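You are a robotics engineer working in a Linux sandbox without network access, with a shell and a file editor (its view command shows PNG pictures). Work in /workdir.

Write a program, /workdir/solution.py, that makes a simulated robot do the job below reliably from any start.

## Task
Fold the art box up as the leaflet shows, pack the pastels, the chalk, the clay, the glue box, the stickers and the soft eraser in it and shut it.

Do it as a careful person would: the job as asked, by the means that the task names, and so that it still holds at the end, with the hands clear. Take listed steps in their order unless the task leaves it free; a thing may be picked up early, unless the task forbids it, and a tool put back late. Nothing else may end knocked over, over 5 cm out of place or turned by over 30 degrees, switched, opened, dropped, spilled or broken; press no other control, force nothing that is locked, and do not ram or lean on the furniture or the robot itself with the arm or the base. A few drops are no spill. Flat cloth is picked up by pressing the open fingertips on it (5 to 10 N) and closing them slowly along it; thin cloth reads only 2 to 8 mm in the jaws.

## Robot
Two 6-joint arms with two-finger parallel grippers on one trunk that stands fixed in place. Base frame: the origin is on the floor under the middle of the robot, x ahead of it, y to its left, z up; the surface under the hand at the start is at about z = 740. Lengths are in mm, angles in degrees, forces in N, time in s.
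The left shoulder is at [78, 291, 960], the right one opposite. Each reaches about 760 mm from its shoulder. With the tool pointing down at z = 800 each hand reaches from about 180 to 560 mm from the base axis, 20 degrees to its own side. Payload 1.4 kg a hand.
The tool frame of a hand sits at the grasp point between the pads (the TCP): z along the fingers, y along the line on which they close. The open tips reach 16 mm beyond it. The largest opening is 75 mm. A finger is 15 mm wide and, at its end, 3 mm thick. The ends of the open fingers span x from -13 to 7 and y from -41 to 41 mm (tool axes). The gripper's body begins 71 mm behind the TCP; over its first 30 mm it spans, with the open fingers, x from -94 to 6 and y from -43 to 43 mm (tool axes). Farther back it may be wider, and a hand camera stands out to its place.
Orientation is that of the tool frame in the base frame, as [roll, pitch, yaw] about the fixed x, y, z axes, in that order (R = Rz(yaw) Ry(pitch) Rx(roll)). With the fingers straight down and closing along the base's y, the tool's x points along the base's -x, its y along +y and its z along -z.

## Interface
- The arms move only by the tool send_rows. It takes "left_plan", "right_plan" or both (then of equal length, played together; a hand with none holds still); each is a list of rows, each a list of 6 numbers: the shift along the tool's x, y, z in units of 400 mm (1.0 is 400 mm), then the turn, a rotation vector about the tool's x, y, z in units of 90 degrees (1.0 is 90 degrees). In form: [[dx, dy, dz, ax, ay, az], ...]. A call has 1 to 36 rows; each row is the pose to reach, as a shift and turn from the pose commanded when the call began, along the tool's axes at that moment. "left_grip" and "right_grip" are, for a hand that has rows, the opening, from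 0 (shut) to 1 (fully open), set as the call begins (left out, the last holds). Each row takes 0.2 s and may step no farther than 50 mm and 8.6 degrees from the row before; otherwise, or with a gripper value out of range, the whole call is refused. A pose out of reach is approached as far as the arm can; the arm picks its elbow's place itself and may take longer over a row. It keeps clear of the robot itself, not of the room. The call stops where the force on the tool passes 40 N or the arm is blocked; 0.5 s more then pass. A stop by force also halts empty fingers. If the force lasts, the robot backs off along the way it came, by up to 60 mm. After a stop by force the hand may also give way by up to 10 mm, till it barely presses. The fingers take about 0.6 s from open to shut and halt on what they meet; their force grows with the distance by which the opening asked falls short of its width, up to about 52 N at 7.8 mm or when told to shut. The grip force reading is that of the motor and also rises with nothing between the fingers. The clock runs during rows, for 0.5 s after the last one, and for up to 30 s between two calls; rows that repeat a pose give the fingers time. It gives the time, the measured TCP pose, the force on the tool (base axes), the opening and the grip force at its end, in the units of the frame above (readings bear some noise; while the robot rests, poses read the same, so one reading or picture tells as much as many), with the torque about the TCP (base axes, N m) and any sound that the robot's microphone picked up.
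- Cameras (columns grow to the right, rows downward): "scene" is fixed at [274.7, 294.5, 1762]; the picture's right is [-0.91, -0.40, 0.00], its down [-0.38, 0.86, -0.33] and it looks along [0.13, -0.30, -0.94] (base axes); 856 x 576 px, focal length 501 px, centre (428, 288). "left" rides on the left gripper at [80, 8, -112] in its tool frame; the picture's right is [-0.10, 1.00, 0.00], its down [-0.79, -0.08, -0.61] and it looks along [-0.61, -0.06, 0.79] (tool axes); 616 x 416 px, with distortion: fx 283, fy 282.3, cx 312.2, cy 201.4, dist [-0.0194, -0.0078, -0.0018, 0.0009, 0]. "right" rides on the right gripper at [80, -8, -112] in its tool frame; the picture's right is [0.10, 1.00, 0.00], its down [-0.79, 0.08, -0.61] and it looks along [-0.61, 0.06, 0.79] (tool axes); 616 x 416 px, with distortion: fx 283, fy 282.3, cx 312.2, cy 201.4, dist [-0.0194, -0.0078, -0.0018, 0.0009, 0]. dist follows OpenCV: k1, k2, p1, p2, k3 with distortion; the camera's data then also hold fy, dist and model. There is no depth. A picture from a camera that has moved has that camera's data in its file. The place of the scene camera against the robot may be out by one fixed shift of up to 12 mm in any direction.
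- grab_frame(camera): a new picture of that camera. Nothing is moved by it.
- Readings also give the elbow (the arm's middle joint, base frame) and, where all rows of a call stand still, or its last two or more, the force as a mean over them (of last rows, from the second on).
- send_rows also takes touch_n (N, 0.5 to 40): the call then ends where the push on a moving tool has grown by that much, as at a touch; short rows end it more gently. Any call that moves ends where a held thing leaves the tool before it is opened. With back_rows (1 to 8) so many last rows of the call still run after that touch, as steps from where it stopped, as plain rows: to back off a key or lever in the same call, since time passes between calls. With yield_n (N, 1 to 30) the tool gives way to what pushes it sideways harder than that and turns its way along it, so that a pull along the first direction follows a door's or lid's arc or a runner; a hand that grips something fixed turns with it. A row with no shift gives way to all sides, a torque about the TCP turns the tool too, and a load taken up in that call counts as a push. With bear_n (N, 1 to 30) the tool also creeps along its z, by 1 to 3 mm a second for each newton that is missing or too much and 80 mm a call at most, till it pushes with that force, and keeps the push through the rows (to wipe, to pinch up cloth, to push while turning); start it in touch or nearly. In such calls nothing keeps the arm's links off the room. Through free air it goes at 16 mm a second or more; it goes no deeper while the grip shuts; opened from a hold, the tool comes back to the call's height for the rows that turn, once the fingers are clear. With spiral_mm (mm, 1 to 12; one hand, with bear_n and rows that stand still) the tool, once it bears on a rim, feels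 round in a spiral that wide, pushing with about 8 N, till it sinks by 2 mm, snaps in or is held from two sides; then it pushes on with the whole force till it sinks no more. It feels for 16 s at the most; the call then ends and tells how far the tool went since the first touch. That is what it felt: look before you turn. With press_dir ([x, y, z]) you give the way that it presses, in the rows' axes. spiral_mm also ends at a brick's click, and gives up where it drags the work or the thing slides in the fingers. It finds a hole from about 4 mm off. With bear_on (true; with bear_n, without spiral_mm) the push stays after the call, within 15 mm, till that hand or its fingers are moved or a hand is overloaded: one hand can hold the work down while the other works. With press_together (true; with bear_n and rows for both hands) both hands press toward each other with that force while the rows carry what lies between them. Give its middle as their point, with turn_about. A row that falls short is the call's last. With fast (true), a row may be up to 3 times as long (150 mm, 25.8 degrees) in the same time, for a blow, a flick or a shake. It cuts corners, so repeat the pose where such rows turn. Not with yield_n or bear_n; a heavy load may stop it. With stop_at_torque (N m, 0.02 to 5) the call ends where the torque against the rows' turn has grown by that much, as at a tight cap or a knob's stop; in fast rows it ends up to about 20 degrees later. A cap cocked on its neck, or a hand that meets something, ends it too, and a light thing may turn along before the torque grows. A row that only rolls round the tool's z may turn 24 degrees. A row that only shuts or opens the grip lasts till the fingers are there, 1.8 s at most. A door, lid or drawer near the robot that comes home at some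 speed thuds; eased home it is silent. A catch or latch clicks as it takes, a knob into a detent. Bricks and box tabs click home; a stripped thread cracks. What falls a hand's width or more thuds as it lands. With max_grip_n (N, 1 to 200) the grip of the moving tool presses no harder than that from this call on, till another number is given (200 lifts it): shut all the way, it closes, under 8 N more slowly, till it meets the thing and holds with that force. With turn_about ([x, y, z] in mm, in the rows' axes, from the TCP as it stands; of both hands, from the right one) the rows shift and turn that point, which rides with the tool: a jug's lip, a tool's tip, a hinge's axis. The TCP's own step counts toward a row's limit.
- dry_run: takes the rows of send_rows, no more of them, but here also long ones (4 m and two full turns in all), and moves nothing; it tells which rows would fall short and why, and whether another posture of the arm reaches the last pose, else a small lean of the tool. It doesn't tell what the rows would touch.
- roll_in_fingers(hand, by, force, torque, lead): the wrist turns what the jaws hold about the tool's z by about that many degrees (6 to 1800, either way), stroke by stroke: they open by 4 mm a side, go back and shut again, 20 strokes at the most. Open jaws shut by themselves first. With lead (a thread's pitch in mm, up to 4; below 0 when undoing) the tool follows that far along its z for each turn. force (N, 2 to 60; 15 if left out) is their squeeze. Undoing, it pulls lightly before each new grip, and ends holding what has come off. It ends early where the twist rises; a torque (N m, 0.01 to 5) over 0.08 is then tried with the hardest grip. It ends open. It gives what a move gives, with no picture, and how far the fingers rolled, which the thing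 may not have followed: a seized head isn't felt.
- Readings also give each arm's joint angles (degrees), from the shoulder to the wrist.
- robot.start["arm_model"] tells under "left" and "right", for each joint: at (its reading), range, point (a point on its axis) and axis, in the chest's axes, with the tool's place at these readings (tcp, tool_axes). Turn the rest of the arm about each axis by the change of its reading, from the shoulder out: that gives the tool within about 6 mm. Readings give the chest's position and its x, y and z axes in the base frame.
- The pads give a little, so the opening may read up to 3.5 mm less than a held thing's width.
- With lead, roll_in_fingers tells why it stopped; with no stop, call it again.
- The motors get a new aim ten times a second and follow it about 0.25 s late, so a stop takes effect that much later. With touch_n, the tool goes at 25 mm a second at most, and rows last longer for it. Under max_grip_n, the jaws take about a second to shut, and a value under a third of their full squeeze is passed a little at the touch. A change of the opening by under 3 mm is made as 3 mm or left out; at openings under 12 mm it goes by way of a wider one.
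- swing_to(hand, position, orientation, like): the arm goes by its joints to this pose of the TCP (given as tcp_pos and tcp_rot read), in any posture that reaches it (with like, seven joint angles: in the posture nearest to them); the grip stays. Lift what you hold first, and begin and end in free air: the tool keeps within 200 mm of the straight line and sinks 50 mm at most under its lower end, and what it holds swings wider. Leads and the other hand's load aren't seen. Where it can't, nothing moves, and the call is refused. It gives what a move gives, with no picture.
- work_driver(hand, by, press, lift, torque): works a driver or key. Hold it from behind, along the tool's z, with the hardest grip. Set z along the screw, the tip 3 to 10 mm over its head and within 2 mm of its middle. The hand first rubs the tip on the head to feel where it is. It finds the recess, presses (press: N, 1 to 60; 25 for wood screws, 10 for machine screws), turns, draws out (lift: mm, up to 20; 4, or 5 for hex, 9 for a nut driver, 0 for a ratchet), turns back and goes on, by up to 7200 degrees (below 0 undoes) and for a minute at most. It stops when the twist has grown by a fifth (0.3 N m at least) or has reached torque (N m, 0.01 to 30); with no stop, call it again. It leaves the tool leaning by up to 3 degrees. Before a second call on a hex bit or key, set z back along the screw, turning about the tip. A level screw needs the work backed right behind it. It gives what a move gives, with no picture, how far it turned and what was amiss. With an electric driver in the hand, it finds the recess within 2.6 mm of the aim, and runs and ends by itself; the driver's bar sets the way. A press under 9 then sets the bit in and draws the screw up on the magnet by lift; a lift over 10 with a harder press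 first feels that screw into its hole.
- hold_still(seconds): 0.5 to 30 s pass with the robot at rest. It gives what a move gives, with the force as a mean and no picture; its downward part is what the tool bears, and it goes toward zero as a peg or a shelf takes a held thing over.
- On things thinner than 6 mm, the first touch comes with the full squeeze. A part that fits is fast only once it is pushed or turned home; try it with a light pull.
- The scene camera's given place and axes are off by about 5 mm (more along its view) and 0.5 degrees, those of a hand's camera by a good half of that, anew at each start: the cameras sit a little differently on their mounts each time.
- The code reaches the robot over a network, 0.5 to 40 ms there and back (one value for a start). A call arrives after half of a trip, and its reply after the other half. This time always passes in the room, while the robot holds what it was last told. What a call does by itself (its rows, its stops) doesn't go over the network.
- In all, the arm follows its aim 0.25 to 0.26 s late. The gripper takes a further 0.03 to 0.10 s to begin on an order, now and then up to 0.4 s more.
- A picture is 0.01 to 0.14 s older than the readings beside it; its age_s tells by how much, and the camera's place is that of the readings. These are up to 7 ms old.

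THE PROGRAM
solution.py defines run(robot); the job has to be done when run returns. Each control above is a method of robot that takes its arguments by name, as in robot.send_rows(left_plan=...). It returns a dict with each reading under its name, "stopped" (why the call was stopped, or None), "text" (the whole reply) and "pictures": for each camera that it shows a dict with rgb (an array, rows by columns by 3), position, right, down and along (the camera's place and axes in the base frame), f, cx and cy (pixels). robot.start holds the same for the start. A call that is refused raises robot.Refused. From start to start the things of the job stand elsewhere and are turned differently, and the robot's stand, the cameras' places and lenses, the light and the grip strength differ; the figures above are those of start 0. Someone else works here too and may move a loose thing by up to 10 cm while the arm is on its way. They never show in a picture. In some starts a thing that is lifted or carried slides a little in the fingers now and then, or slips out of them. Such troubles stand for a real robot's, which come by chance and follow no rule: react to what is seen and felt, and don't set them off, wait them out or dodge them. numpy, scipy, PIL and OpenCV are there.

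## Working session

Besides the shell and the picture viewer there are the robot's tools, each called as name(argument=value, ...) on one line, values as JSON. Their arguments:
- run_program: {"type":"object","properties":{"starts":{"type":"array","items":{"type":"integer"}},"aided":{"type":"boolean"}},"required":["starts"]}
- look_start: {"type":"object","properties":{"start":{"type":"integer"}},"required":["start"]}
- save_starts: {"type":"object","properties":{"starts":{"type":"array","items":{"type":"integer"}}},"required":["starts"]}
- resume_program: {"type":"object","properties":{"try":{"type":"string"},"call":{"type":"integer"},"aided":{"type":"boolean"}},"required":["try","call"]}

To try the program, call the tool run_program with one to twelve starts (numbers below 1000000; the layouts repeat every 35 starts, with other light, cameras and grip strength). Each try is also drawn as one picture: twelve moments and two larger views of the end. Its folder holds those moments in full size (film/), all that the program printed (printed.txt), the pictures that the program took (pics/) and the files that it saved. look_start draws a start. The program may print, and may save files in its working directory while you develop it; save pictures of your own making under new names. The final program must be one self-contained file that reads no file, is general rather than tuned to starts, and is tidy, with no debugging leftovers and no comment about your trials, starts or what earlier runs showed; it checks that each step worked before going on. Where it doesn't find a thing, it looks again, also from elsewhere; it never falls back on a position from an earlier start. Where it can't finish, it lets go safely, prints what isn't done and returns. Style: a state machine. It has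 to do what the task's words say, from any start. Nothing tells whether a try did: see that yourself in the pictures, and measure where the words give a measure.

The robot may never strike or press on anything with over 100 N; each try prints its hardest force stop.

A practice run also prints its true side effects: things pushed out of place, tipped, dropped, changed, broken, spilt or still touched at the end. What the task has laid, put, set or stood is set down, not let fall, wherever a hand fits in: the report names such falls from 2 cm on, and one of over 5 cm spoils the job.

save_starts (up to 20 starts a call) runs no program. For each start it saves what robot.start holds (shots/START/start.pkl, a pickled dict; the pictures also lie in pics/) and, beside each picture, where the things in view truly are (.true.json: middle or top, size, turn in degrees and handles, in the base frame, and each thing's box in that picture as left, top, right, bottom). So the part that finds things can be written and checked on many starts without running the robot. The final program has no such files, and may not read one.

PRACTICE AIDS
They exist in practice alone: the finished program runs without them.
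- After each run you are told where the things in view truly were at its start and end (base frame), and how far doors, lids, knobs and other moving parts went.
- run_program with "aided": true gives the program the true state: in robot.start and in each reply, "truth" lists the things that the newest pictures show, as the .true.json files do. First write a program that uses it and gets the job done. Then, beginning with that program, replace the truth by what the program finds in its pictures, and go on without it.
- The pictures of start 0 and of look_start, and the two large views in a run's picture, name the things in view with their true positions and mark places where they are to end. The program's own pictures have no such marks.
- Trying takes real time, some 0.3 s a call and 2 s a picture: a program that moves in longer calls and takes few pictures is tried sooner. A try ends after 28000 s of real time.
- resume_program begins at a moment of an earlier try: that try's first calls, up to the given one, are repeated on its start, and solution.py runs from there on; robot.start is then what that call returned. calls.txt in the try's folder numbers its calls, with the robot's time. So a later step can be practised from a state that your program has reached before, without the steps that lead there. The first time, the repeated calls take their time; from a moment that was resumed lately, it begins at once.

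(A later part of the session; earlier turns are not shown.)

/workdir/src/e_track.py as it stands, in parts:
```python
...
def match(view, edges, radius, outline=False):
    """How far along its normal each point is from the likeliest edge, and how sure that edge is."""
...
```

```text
truly, parts that move: art box right side turns from 90 (shut) to 0 (open) degrees: 0 at the start, 0 to 160.9 on the way, 89.7 at the end; art box right front ear turns from 90 (shut) to 0 (open) degrees: -0 at the start, -77.5 to 145 on the way, 89.6 at the end; art box right back ear turns from 90 (shut) to 0 (open) degrees: 0 at the start, -77.5 to 172 on the way, 89.5 at the end; art box front wall turns from 90 (shut) to 0 (open) degrees: -0 at the start, -0 to 90.5 on the way, 89.5 at the end; art box wall top turns from 90 (shut) to 0 (open) degrees: -0 at the start, -0 to 96.4 on the way, 82.7 at the end; art box inner wall turns from 90 (shut) to 0 (open) degrees: -0 at the start, -0 to 120.2 on the way, 96.5 at the end; art box back wall turns from 90 (shut) to 0 (open) degrees: -0 at the start, -2 to 90.5 on the way, 87.8 at the end; art box lid flap turns from 90 (shut) to 0 (open) degrees: 0 at the start, -1.3 to 148.4 on the way, 85.2 at the end

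start 2433: the program ran to its end; ended at 888 s after 499 calls; force stops 0; side effects: none; picture: runs/087_start2433/film.png
truly, at the start (base frame, mm): art box middle [391.0, 58.0, 741.0], turned 0.0 degrees; pastels middle [464.0, 501.0, 748.0], turned 71.0 degrees; art box inside top [391.0, 59.0, 743.0], turned 0.0 degrees; chalk middle [658.0, 325.0, 750.0], turned -161.0 degrees; clay middle [620.0, 460.0, 749.0], turned 82.0 degrees; glue box middle [668.0, -281.0, 750.0], turned -37.0 degrees; stickers middle [513.0, -237.0, 750.0], turned -68.0 degrees; soft eraser middle [329.0, -288.0, 748.0], turned -168.0 degrees; art box inner wall middle [391.0, -115.0, 741.0], turned to -0.0 degrees (shut 90.0, open 0.0); art box left front ear middle [263.0, -55.0, 741.0], turned to -0.0 degrees (shut 90.0, open 0.0); art box wall top middle [391.0, -86.0, 741.0], turned to -0.0 degrees (shut 90.0, open 0.0); art box front wall middle [391.0, -56.0, 741.0], turned to -0.0 degrees (shut 90.0, open 0.0); art box left side middle [263.0, 58.0, 741.0], turned to 0.0 degrees (shut 90.0, open 0.0); art box right front ear middle [519.0, -55.0, 741.0], turned to -0.0 degrees (shut 90.0, open 0.0); art box lid flap middle [391.0, 382.0, 741.0], turned to 0.0 degrees (shut 90.0, open 0.0); art box right side middle [519.0, 57.0, 741.0], turned to 0.0 degrees (shut 90.0, open 0.0)
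truly, at the end (base frame, mm): art box inside top [373.0, -38.0, 743.0], turned 10.0 degrees; art box wall top middle [387.0, -121.0, 795.0], turned to 78.9 degrees (shut 90.0, open 0.0); art box front wall middle [388.0, -125.0, 768.0], turned to 89.6 degrees (shut 90.0, open 0.0); art box inner wall middle [387.0, -118.0, 770.0], turned to 100.2 degrees (shut 90.0, open 0.0); art box lid flap middle [386.0, -113.0, 766.0], turned to 85.3 degrees (shut 90.0, open 0.0); art box back wall middle [358.0, 47.0, 768.0], turned to 87.8 degrees (shut 90.0, open 0.0); art box left side middle [273.0, -57.0, 768.0], turned to 89.7 degrees (shut 90.0, open 0.0); art box left lid wing middle [276.0, -52.0, 770.0], turned to 88.4 degrees (shut 90.0, open 0.0); art box lid middle [372.0, -32.0, 791.0], turned to 94.5 degrees (shut 90.0, open 0.0); art box right lid wing middle [468.0, -18.0, 770.0], turned to 88.1 degrees (shut 90.0, open 0.0); art box right side middle [473.0, -22.0, 768.0], turned to 89.7 degrees (shut 90.0, open 0.0)
truly, parts that move: art box inner wall turns from 90 (shut) to 0 (open) degrees: -0 at the start, -0 to 120.7 on the way, 100.2 at the end; art box left front ear turns from 90 (shut) to 0 (open) degrees: -0 at the start, -78.1 to 145.4 on the way, 89.6 at the end; art box wall top turns from 90 (shut) to 0 (open) degrees: -0 at the start, -0 to 96.4 on the way, 78.9 at the end; art box front wall turns from 90 (shut) to 0 (open) degrees: -0 at the start, -0 to 90.5 on the way, 89.6 at the end; art box left side turns from 90 (shut) to 0 (open) degrees: 0 at the start, 0 to 161.1 on the way, 89.7 at the end; art box right front ear turns from 90 (shut) to 0 (open) degrees: -0 at the start, -76.1 to 145.5 on the way, 89.6 at the end; art box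 lid flap turns from 90 (shut) to 0 (open) degrees: 0 at the start, -0.9 to 148.2 on the way, 85.3 at the end; art box right side turns from 90 (shut) to 0 (open) degrees: 0 at the start, 0 to 160.7 on the way, 89.7 at the end

start 2435: the program ran to its end; ended at 934 s after 499 calls; force stops 0; side effects: none; picture: runs/087_start2435/film.png
truly, at the start (base frame, mm): art box middle [421.0, -136.0, 741.0], turned -25.0 degrees; pastels middle [622.0, 241.0, 748.0], turned 16.0 degrees; art box inside top [422.0, -134.0, 743.0], turned -25.0 degrees; chalk middle [446.0, 326.0, 750.0], turned 128.0 degrees; clay middle [467.0, 427.0, 749.0], turned 37.0 degrees; glue box middle [300.0, -379.0, 750.0], turned 158.0 degrees; stickers middle [565.0, -382.0, 750.0], turned -81.0 degrees; soft eraser middle [365.0, -464.0, 748.0], turned 33.0 degrees; art box left front ear middle [258.0, -184.0, 741.0], turned to -0.0 degrees (shut 90.0, open 0.0); art box left side middle [305.0, -82.0, 741.0], turned to 0.0 degrees (shut 90.0, open 0.0); art box front wall middle [374.0, -238.0, 741.0], turned to -0.0 degrees (shut 90.0, open 0.0); art box wall top middle [361.0, -266.0, 741.0], turned to -0.0 degrees (shut 90.0, open 0.0); art box inner wall middle [349.0, -292.0, 741.0], turned to -0.0 degrees (shut 90.0, open 0.0); art box left back ear middle [352.0, 20.0, 741.0], turned to 0.0 degrees (shut 90.0, open 0.0); art box back wall middle [469.0, -33.0, 741.0], turned to -0.0 degrees (shut 90.0, open 0.0); art box right front ear middle [491.0, -291.0, 741.0], turned to -0.0 degrees (shut 90.0, open 0.0)
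truly, at the end (base frame, mm): art box inside top [374.0, -57.0, 743.0], turned 10.0 degrees; art box wall top middle [389.0, -141.0, 795.0], turned to 79.2 degrees (shut 90.0, open 0.0); art box front wall middle [390.0, -144.0, 768.0], turned to 89.6 degrees (shut 90.0, open 0.0); art box inner wall middle [388.0, -137.0, 770.0], turned to 99.9 degrees (shut 90.0, open 0.0); art box lid flap middle [388.0, -133.0, 766.0], turned to 85.2 degrees (shut 90.0, open 0.0); art box left side middle [275.0, -76.0, 768.0], turned to 89.7 degrees (shut 90.0, open 0.0); art box left lid wing middle [278.0, -71.0, 770.0], turned to 88.1 degrees (shut 90.0, open 0.0); art box lid middle [373.0, -52.0, 791.0], turned to 94.6 degrees (shut 90.0, open 0.0); art box back wall middle [360.0, 28.0, 768.0], turned to 87.7 degrees (shut 90.0, open 0.0); art box right lid wing middle [470.0, -37.0, 770.0], turned to 88.4 degrees (shut 90.0, open 0.0); art box right side middle [475.0, -41.0, 768.0], turned to 89.7 degrees (shut 90.0, open 0.0)
truly, parts that move: art box left front ear turns from 90 (shut) to 0 (open) degrees: -0 at the start, -76.9 to 145.3 on the way, 89.6 at the end; art box left side turns from 90 (shut) to 0 (open) degrees: 0 at the start, 0 to 160.7 on the way, 89.7 at the end; art box front wall turns from 90 (shut) to 0 (open) degrees: -0 at the start, -0 to 90.5 on the way, 89.6 at the end; art box wall top turns from 90 (shut) to 0 (open) degrees: -0 at the start, -0 to 94.8 on the way, 79.2 at the end; art box inner wall turns from 90 (shut) to 0 (open) degrees: -0 at the start, -0 to 119.9 on the way, 99.9 at the end; art box left back ear turns from 90 (shut) to 0 (open) degrees: 0 at the start, -76.8 to 172 on the way, 89.5 at the end; art box back wall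 turns from 90 (shut) to 0 (open) degrees: -0 at the start, -2.2 to 90.5 on the way, 87.7 at the end; art box right front ear turns from 90 (shut) to 0 (open) degrees: -0 at the start, -75.6 to 145.7 on the way, 89.6 at the end

start 2437: the program ran to its end; ended at 974 s after 522 calls; force stops 0; side effects: none; picture: runs/087_start2437/film.png
truly, at the start (base frame, mm): art box middle [367.0, -99.0, 741.0], turned 20.0 degrees; pastels middle [367.0, 368.0, 748.0], turned 18.0 degrees; art box inside top [366.0, -98.0, 743.0], turned 20.0 degrees; chalk middle [525.0, 301.0, 750.0], turned 177.0 degrees; clay middle [529.0, 175.0, 749.0], turned -174.0 degrees; glue box middle [310.0, -465.0, 750.0], turned 67.0 degrees; stickers middle [540.0, -366.0, 750.0], turned 8.0 degrees; soft eraser middle [444.0, -350.0, 748.0], turned -148.0 degrees; art box front wall middle [406.0, -206.0, 741.0], turned to -0.0 degrees (shut 90.0, open 0.0); art box wall top middle [416.0, -234.0, 741.0], turned to -0.0 degrees (shut 90.0, open 0.0); art box inner wall middle [426.0, -261.0, 741.0], turned to -0.0 degrees (shut 90.0, open 0.0); art box left front ear middle [285.0, -249.0, 741.0], turned to -0.0 degrees (shut 90.0, open 0.0); art box left side middle [246.0, -144.0, 741.0], turned to 0.0 degrees (shut 90.0, open 0.0); art box right front ear middle [526.0, -161.0, 741.0], turned to -0.0 degrees (shut 90.0, open 0.0); art box right side middle [487.0, -55.0, 741.0], turned to 0.0 degrees (shut 90.0, open 0.0); art box lid flap middle [254.0, 205.0, 741.0], turned to 0.0 degrees (shut 90.0, open 0.0)
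truly, at the end (base frame, mm): art box inside top [372.0, -38.0, 743.0], turned 10.0 degrees; art box wall top middle [386.0, -122.0, 795.0], turned to 79.7 degrees (shut 90.0, open 0.0); art box front wall middle [387.0, -125.0, 768.0], turned to 89.6 degrees (shut 90.0, open 0.0); art box inner wall middle [386.0, -118.0, 770.0], turned to 99.4 degrees (shut 90.0, open 0.0); art box lid flap middle [385.0, -114.0, 766.0], turned to 85.4 degrees (shut 90.0, open 0.0); art box left side middle [272.0, -57.0, 768.0], turned to 89.7 degrees (shut 90.0, open 0.0); art box left lid wing middle [275.0, -52.0, 770.0], turned to 88.1 degrees (shut 90.0, open 0.0); art box lid middle [371.0, -33.0, 791.0], turned to 94.4 degrees (shut 90.0, open 0.0); art box back wall middle [357.0, 47.0, 768.0], turned to 87.9 degrees (shut 90.0, open 0.0); art box right lid wing middle [467.0, -19.0, 770.0], turned to 88.3 degrees (shut 90.0, open 0.0); art box right side middle [472.0, -22.0, 768.0], turned to 89.7 degrees (shut 90.0, open 0.0)
truly, parts that move: art box front wall turns from 90 (shut) to 0 (open) degrees: -0 at the start, -0 to 90.5 on the way, 89.6 at the end; art box wall top turns from 90 (shut) to 0 (open) degrees: -0 at the start, -0 to 97.3 on the way, 79.7 at the end; art box inner wall turns from 90 (shut) to 0 (open) degrees: -0 at the start, -0 to 120.3 on the way, 99.4 at the end; art box left front ear turns from 90 (shut) to 0 (open) degrees: -0 at the start, -77.8 to 145.3 on the way, 89.6 at the end; art box left side turns from 90 (shut) to 0 (open) degrees: 0 at the start, 0 to 161 on the way, 89.7 at the end; art box right front ear turns from 90 (shut) to 0 (open) degrees: -0 at the start, -74.7 to 145.5 on the way, 89.6 at the end; art box right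 side turns from 90 (shut) to 0 (open) degrees: 0 at the start, 0 to 160.5 on the way, 89.7 at the end; art box lid flap turns from 90 (shut) to 0 (open) degrees: 0 at the start, -0.5 to 149.3 on the way, 85.4 at the end

start 2444: the program ran to its end; ended at 825 s after 460 calls; force stops 0; side effects: none; picture: runs/087_start2444/film.png
truly, at the start (base frame, mm): art box middle [463.0, -37.0, 741.0], turned 22.0 degrees; pastels middle [392.0, 411.0, 748.0], turned 6.0 degrees; art box inside top [463.0, -36.0, 743.0], turned 22.0 degrees; chalk middle [503.0, 341.0, 750.0], turned 148.0 degrees; clay middle [614.0, 285.0, 749.0], turned 37.0 degrees; glue box middle [420.0, -359.0, 750.0], turned -107.0 degrees; stickers middle [533.0, -353.0, 750.0], turned 56.0 degrees; soft eraser middle [644.0, -244.0, 748.0], turned -68.0 degrees; art box left side middle [344.0, -85.0, 741.0], turned to 0.0 degrees (shut 90.0, open 0.0); art box left front ear middle [387.0, -190.0, 741.0], turned to -0.0 degrees (shut 90.0, open 0.0); art box left lid wing middle [270.0, 127.0, 741.0], turned to 0.0 degrees (shut 90.0, open 0.0); art box lid middle [380.0, 168.0, 741.0], turned to -0.0 degrees (shut 90.0, open 0.0); art box left back ear middle [302.0, 19.0, 741.0], turned to 0.0 degrees (shut 90.0, open 0.0); art box lid flap middle [341.0, 264.0, 741.0], turned to 0.0 degrees (shut 90.0, open 0.0); art box back wall middle [421.0, 68.0, 741.0], turned to -0.0 degrees (shut 90.0, open 0.0); art box front wall middle [506.0, -142.0, 741.0], turned to -0.0 degrees (shut 90.0, open 0.0)
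truly, at the end (base frame, mm): art box wall top middle [411.0, -126.0, 795.0], turned to 77.8 degrees (shut 90.0, open 0.0); art box front wall middle [411.0, -129.0, 768.0], turned to 89.6 degrees (shut 90.0, open 0.0); art box inner wall middle [410.0, -122.0, 770.0], turned to 101.3 degrees (shut 90.0, open 0.0); art box lid flap middle [410.0, -118.0, 767.0], turned to 85.6 degrees (shut 90.0, open 0.0); art box left side middle [297.0, -60.0, 768.0], turned to 90.0 degrees (shut 90.0, open 0.0); art box left lid wing middle [300.0, -55.0, 771.0], turned to 88.6 degrees (shut 90.0, open 0.0); art box lid middle [396.0, -37.0, 792.0], turned to 94.2 degrees (shut 90.0, open 0.0); art box back wall middle [383.0, 43.0, 768.0], turned to 87.7 degrees (shut 90.0, open 0.0); art box right lid wing middle [492.0, -24.0, 771.0], turned to 91.3 degrees (shut 90.0, open 0.0); art box right side middle [497.0, -27.0, 768.0], turned to 89.7 degrees (shut 90.0, open 0.0)
truly, parts that move: art box left side turns from 90 (shut) to 0 (open) degrees: 0 at the start, -0.5 to 160.8 on the way, 90 at the end; art box left front ear turns from 90 (shut) to 0 (open) degrees: -0 at the start, -76.9 to 145.2 on the way, 89.6 at the end; art box left lid wing turns from 90 (shut) to 0 (open) degrees: 0 at the start, 0 to 150.8 on the way, 88.6 at the end; art box lid turns from 90 (shut) to 0 (open) degrees: -0 at the start, -0.9 to 94.5 on the way, 94.2 at the end; art box left back ear turns from 90 (shut) to 0 (open) degrees: 0 at the start, -76.8 to 172 on the way, 89.5 at the end; art box lid flap turns from 90 (shut) to 0 (open) degrees: 0 at the start, -0.5 to 148.8 on the way, 85.6 at the end; art box back wall turns from 90 (shut) to 0 (open) degrees: -0 at the start, -2.1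 to 90.5 on the way, 87.7 at the end; art box front wall turns from 90 (shut) to 0 (open) degrees: -0 at the start, -0 to 90.5 on the way, 89.6 at the end

start 2448: the program ran to its end; ended at 1018 s after 554 calls; force stops 0; side effects: none; picture: runs/087_start2448/film.png
truly, at the start (base frame, mm): art box middle [446.0, -127.0, 741.0], turned 4.0 degrees; pastels middle [627.0, 258.0, 748.0], turned 50.0 degrees; art box inside top [446.0, -125.0, 743.0], turned 4.0 degrees; chalk middle [398.0, 320.0, 750.0], turned 151.0 degrees; clay middle [621.0, 105.0, 749.0], turned -114.0 degrees; glue box middle [327.0, -363.0, 750.0], turned 5.0 degrees; stickers middle [618.0, -517.0, 750.0], turned -19.0 degrees; soft eraser middle [505.0, -418.0, 748.0], turned 90.0 degrees; art box left front ear middle [327.0, -249.0, 741.0], turned to -0.0 degrees (shut 90.0, open 0.0); art box wall top middle [457.0, -270.0, 741.0], turned to -0.0 degrees (shut 90.0, open 0.0); art box inner wall middle [460.0, -299.0, 741.0], turned to -0.0 degrees (shut 90.0, open 0.0); art box front wall middle [455.0, -240.0, 741.0], turned to -0.0 degrees (shut 90.0, open 0.0); art box left side middle [318.0, -137.0, 741.0], turned to 0.0 degrees (shut 90.0, open 0.0); art box lid flap middle [421.0, 197.0, 741.0], turned to 0.0 degrees (shut 90.0, open 0.0); art box right front ear middle [582.0, -229.0, 741.0], turned to -0.0 degrees (shut 90.0, open 0.0); art box left back ear middle [310.0, -25.0, 741.0], turned to 0.0 degrees (shut 90.0, open 0.0)
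truly, at the end (base frame, mm): art box wall top middle [388.0, -173.0, 795.0], turned to 79.8 degrees (shut 90.0, open 0.0); art box front wall middle [389.0, -176.0, 768.0], turned to 89.6 degrees (shut 90.0, open 0.0); art box inner wall middle [387.0, -169.0, 770.0], turned to 99.3 degrees (shut 90.0, open 0.0); art box lid flap middle [387.0, -165.0, 766.0], turned to 85.2 degrees (shut 90.0, open 0.0); art box left side middle [273.0, -109.0, 768.0], turned to 89.7 degrees (shut 90.0, open 0.0); art box lid middle [372.0, -84.0, 791.0], turned to 94.6 degrees (shut 90.0, open 0.0); art box left lid wing middle [276.0, -104.0, 770.0], turned to 88.2 degrees (shut 90.0, open 0.0); art box right lid wing middle [468.0, -69.0, 770.0], turned to 88.1 degrees (shut 90.0, open 0.0); art box right side middle [473.0, -72.0, 768.0], turned to 89.7 degrees (shut 90.0, open 0.0); art box back wall middle [357.0, -5.0, 768.0], turned to 87.7 degrees (shut 90.0, open 0.0)
truly, parts that move: art box left front ear turns from 90 (shut) to 0 (open) degrees: -0 at the start, -77.6 to 145.5 on the way, 89.6 at the end; art box wall top turns from 90 (shut) to 0 (open) degrees: -0 at the start, -0 to 97 on the way, 79.8 at the end; art box inner wall turns from 90 (shut) to 0 (open) degrees: -0 at the start, -0 to 120.2 on the way, 99.3 at the end; art box front wall turns from 90 (shut) to 0 (open) degrees: -0 at the start, -0 to 90.5 on the way, 89.6 at the end; art box left side turns from 90 (shut) to 0 (open) degrees: 0 at the start, 0 to 160.9 on the way, 89.7 at the end; art box lid flap turns from 90 (shut) to 0 (open) degrees: 0 at the start, -6.2 to 148.6 on the way, 85.2 at the end; art box right front ear turns from 90 (shut) to 0 (open) degrees: -0 at the start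, -76.4 to 145 on the way, 89.6 at the end; art box left back ear turns from 90 (shut) to 0 (open) degrees: 0 at the start, -77.5 to 172 on the way, 89.5 at the end
```

```bash
cd /workdir; grep -H PRINT runs/087_*/log.txt | cut -c10-170; grep -H -E "harder|moved|lost" runs/087_*/log.txt | cut -c10-170; for d in runs/087_*; do echo $d $(grep -E "^  found" $d/log.txt | awk '{print}' | python3 -c "
import sys,re
last={}
for l in sys.stdin:
    m=re.match(r'\s*found (.*?) \[(.*?)\] err \[(.*?)\]',l); p=[float(x) for x in m[2].split()]; e=[float(x) for x in m[3].split()]
    last[m[1]]=[round(a-b) for a,b in zip(p,e)]
print(' '.join(k[:3]+str(v).replace(' ','') for k,v in last.items()))"); done
```

```text
start2418/log.txt:PRINT The box is folded up, packed and shut.
start2428/log.txt:PRINT The box is folded up, packed and shut.
start2432/log.txt:PRINT pack: an arm was stopped in row 4 (left hand): the held thing left the tool; the commanded pose is now the measured one
start2432/log.txt:PRINT The box is folded up, packed and shut.
start2433/log.txt:PRINT The box is folded up, packed and shut.
start2435/log.txt:PRINT The box is folded up, packed and shut.
start2437/log.txt:PRINT back_ears: a move fell short
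start2437/log.txt:PRINT The box is folded up, packed and shut.
start2438/log.txt:PRINT The box is folded up, packed and shut.
start2442/log.txt:PRINT The box is folded up, packed and shut.
start2443/log.txt:PRINT The box is folded up, packed and shut.
start2444/log.txt:PRINT The box is folded up, packed and shut.
start2445/log.txt:PRINT The box is folded up, packed and shut.
start2448/log.txt:PRINT The box is folded up, packed and shut.
start2418/log.txt:  moved stickers [ 297. -347.] [ 290. -372.]
start2443/log.txt:  lost 0.34
runs/087_start2418 cha[332,-1,770] pas[330,-5,751] cla[341,-68,752] glu[418,-29,753] sti[418,-32,773] sof[338,-93,756]
runs/087_start2428 pas[332,-5,751] cha[333,-1,770] cla[346,-68,752] glu[417,-29,753] sof[350,-80,769] sti[417,-30,773]
runs/087_start2432 sof[345,-69,769] pas[336,-6,751] cha[333,0,770] cla[341,-66,752] glu[422,-24,753] sti[423,-21,773]
runs/087_start2433 cha[328,-2,770] pas[329,-5,751] cla[343,-66,752] glu[416,-27,753] sti[415,-27,773] sof[344,-74,769]
runs/087_start2435 pas[332,-30,751] cha[333,-25,770] cla[341,-93,752] glu[416,-56,753] sti[418,-59,773] sof[341,-94,769]
runs/087_start2437 cla[339,-72,752] pas[329,-8,751] cha[328,-8,770] glu[415,-28,753] sti[413,-31,773] sof[342,-75,769]
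runs/087_start2438 sof[366,-100,769] pas[356,-32,751] cha[358,-28,770] cla[365,-96,752] glu[440,-55,753] sti[438,-53,773]
runs/087_start2442 cha[329,-6,770] pas[333,-7,751] cla[339,-72,752] glu[418,-31,753] sti[416,-35,773] sof[337,-78,769]
runs/087_start2443 sof[361,-100,769] pas[354,-28,751] cha[355,-25,770] cla[364,-94,752] glu[440,-53,753] sti[438,-52,773]
runs/087_start2444 pas[353,-9,751] cha[354,-8,770] cla[366,-72,752] glu[442,-33,753] sti[440,-40,773] sof[370,-78,769]
runs/087_start2445 pas[330,-12,751] cha[333,-12,770] cla[338,-75,752] glu[414,-22,753] sti[415,-20,773] sof[341,-70,769]
runs/087_start2448 pas[329,-55,751] glu[416,-77,753] cla[340,-121,752] cha[334,-55,770] sti[416,-83,773] sof[342,-135,769]
```

View /workdir/runs/087_start2448/film.png

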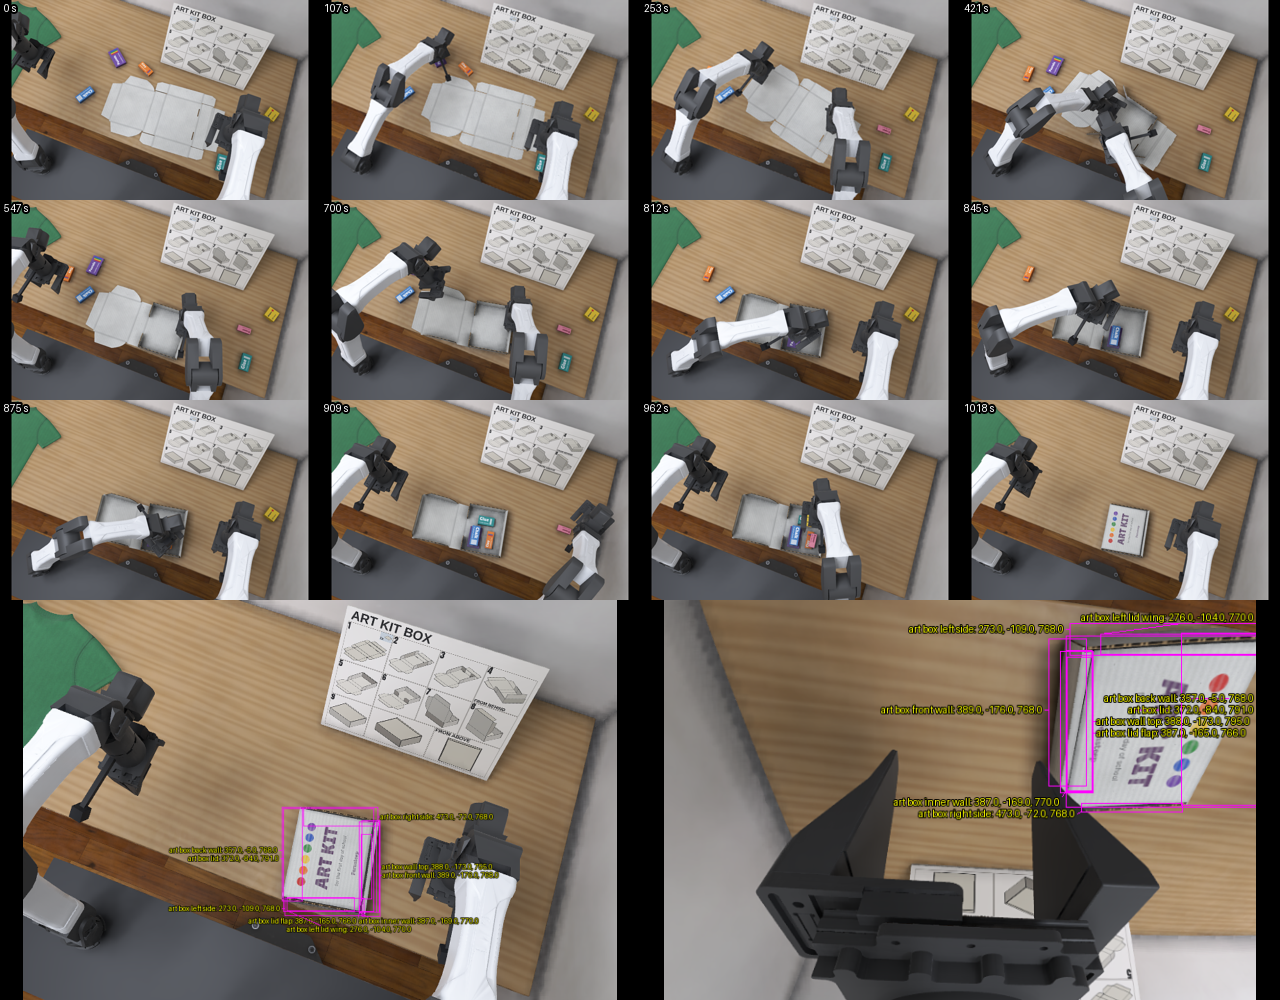

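```bash
cd /workdir; ls; ls dev | head -100; wc -l src/*.py; df -h . | tail -1
```

```text
bak
dev
pics
runs
shots
solution.py
src
start0
__pycache__
all.py
base.py
brief.py
build.py
c1.py
cast.py
ck.py
coll.py
core.py
e1.py
e10.py
e11.py
e12.py
e13.py
e14.py
e15.py
e16.py
e17.py
e18.py
e19.py
e2.py
e20.py
e3.py
e4.py
e5.py
e6.py
e7.py
e8.py
e9.py
ed.py
fake.py
g.sh
geo.py
harness.py
harness2.py
job.py
l.sh
lib.py
log.txt
map.py
mk.py
mk2.py
mock.py
mot.py
ov.py
p1.py
p_.py
plan.py
q1.py
q10.py
q11.py
q12.py
q13.py
q14.py
q15.py
q16.py
q17.py
q18.py
q19.py
q2.py
q20.py
q21.py
q22.py
q23.py
q24.py
q3.py
q30.py
q31.py
q32.py
q33.py
q34.py
q35.py
q36.py
q37.py
q4.py
q5.py
q6.py
q7.py
q8.py
q9.py
rec.py
rv.py
save.sh
shots.py
show.py
sv.py
t.sh
t1.py
t10.py
t11.py
t12.py
t13.py
t14.py
t15.py
t16.py
t2.py
t3.py
t4.py
t5.py
   147 src/a_math.py
   133 src/b_arm.py
    96 src/c_box.py
   140 src/d_view.py
   232 src/e_track.py
   232 src/e_where.py
   257 src/f_body.py
   337 src/h_moves.py
   243 src/i_survey.py
   529 src/j_work.py
   534 src/k_job.py
  2880 total
/dev/vda        252G   42G   40G  52% /
```

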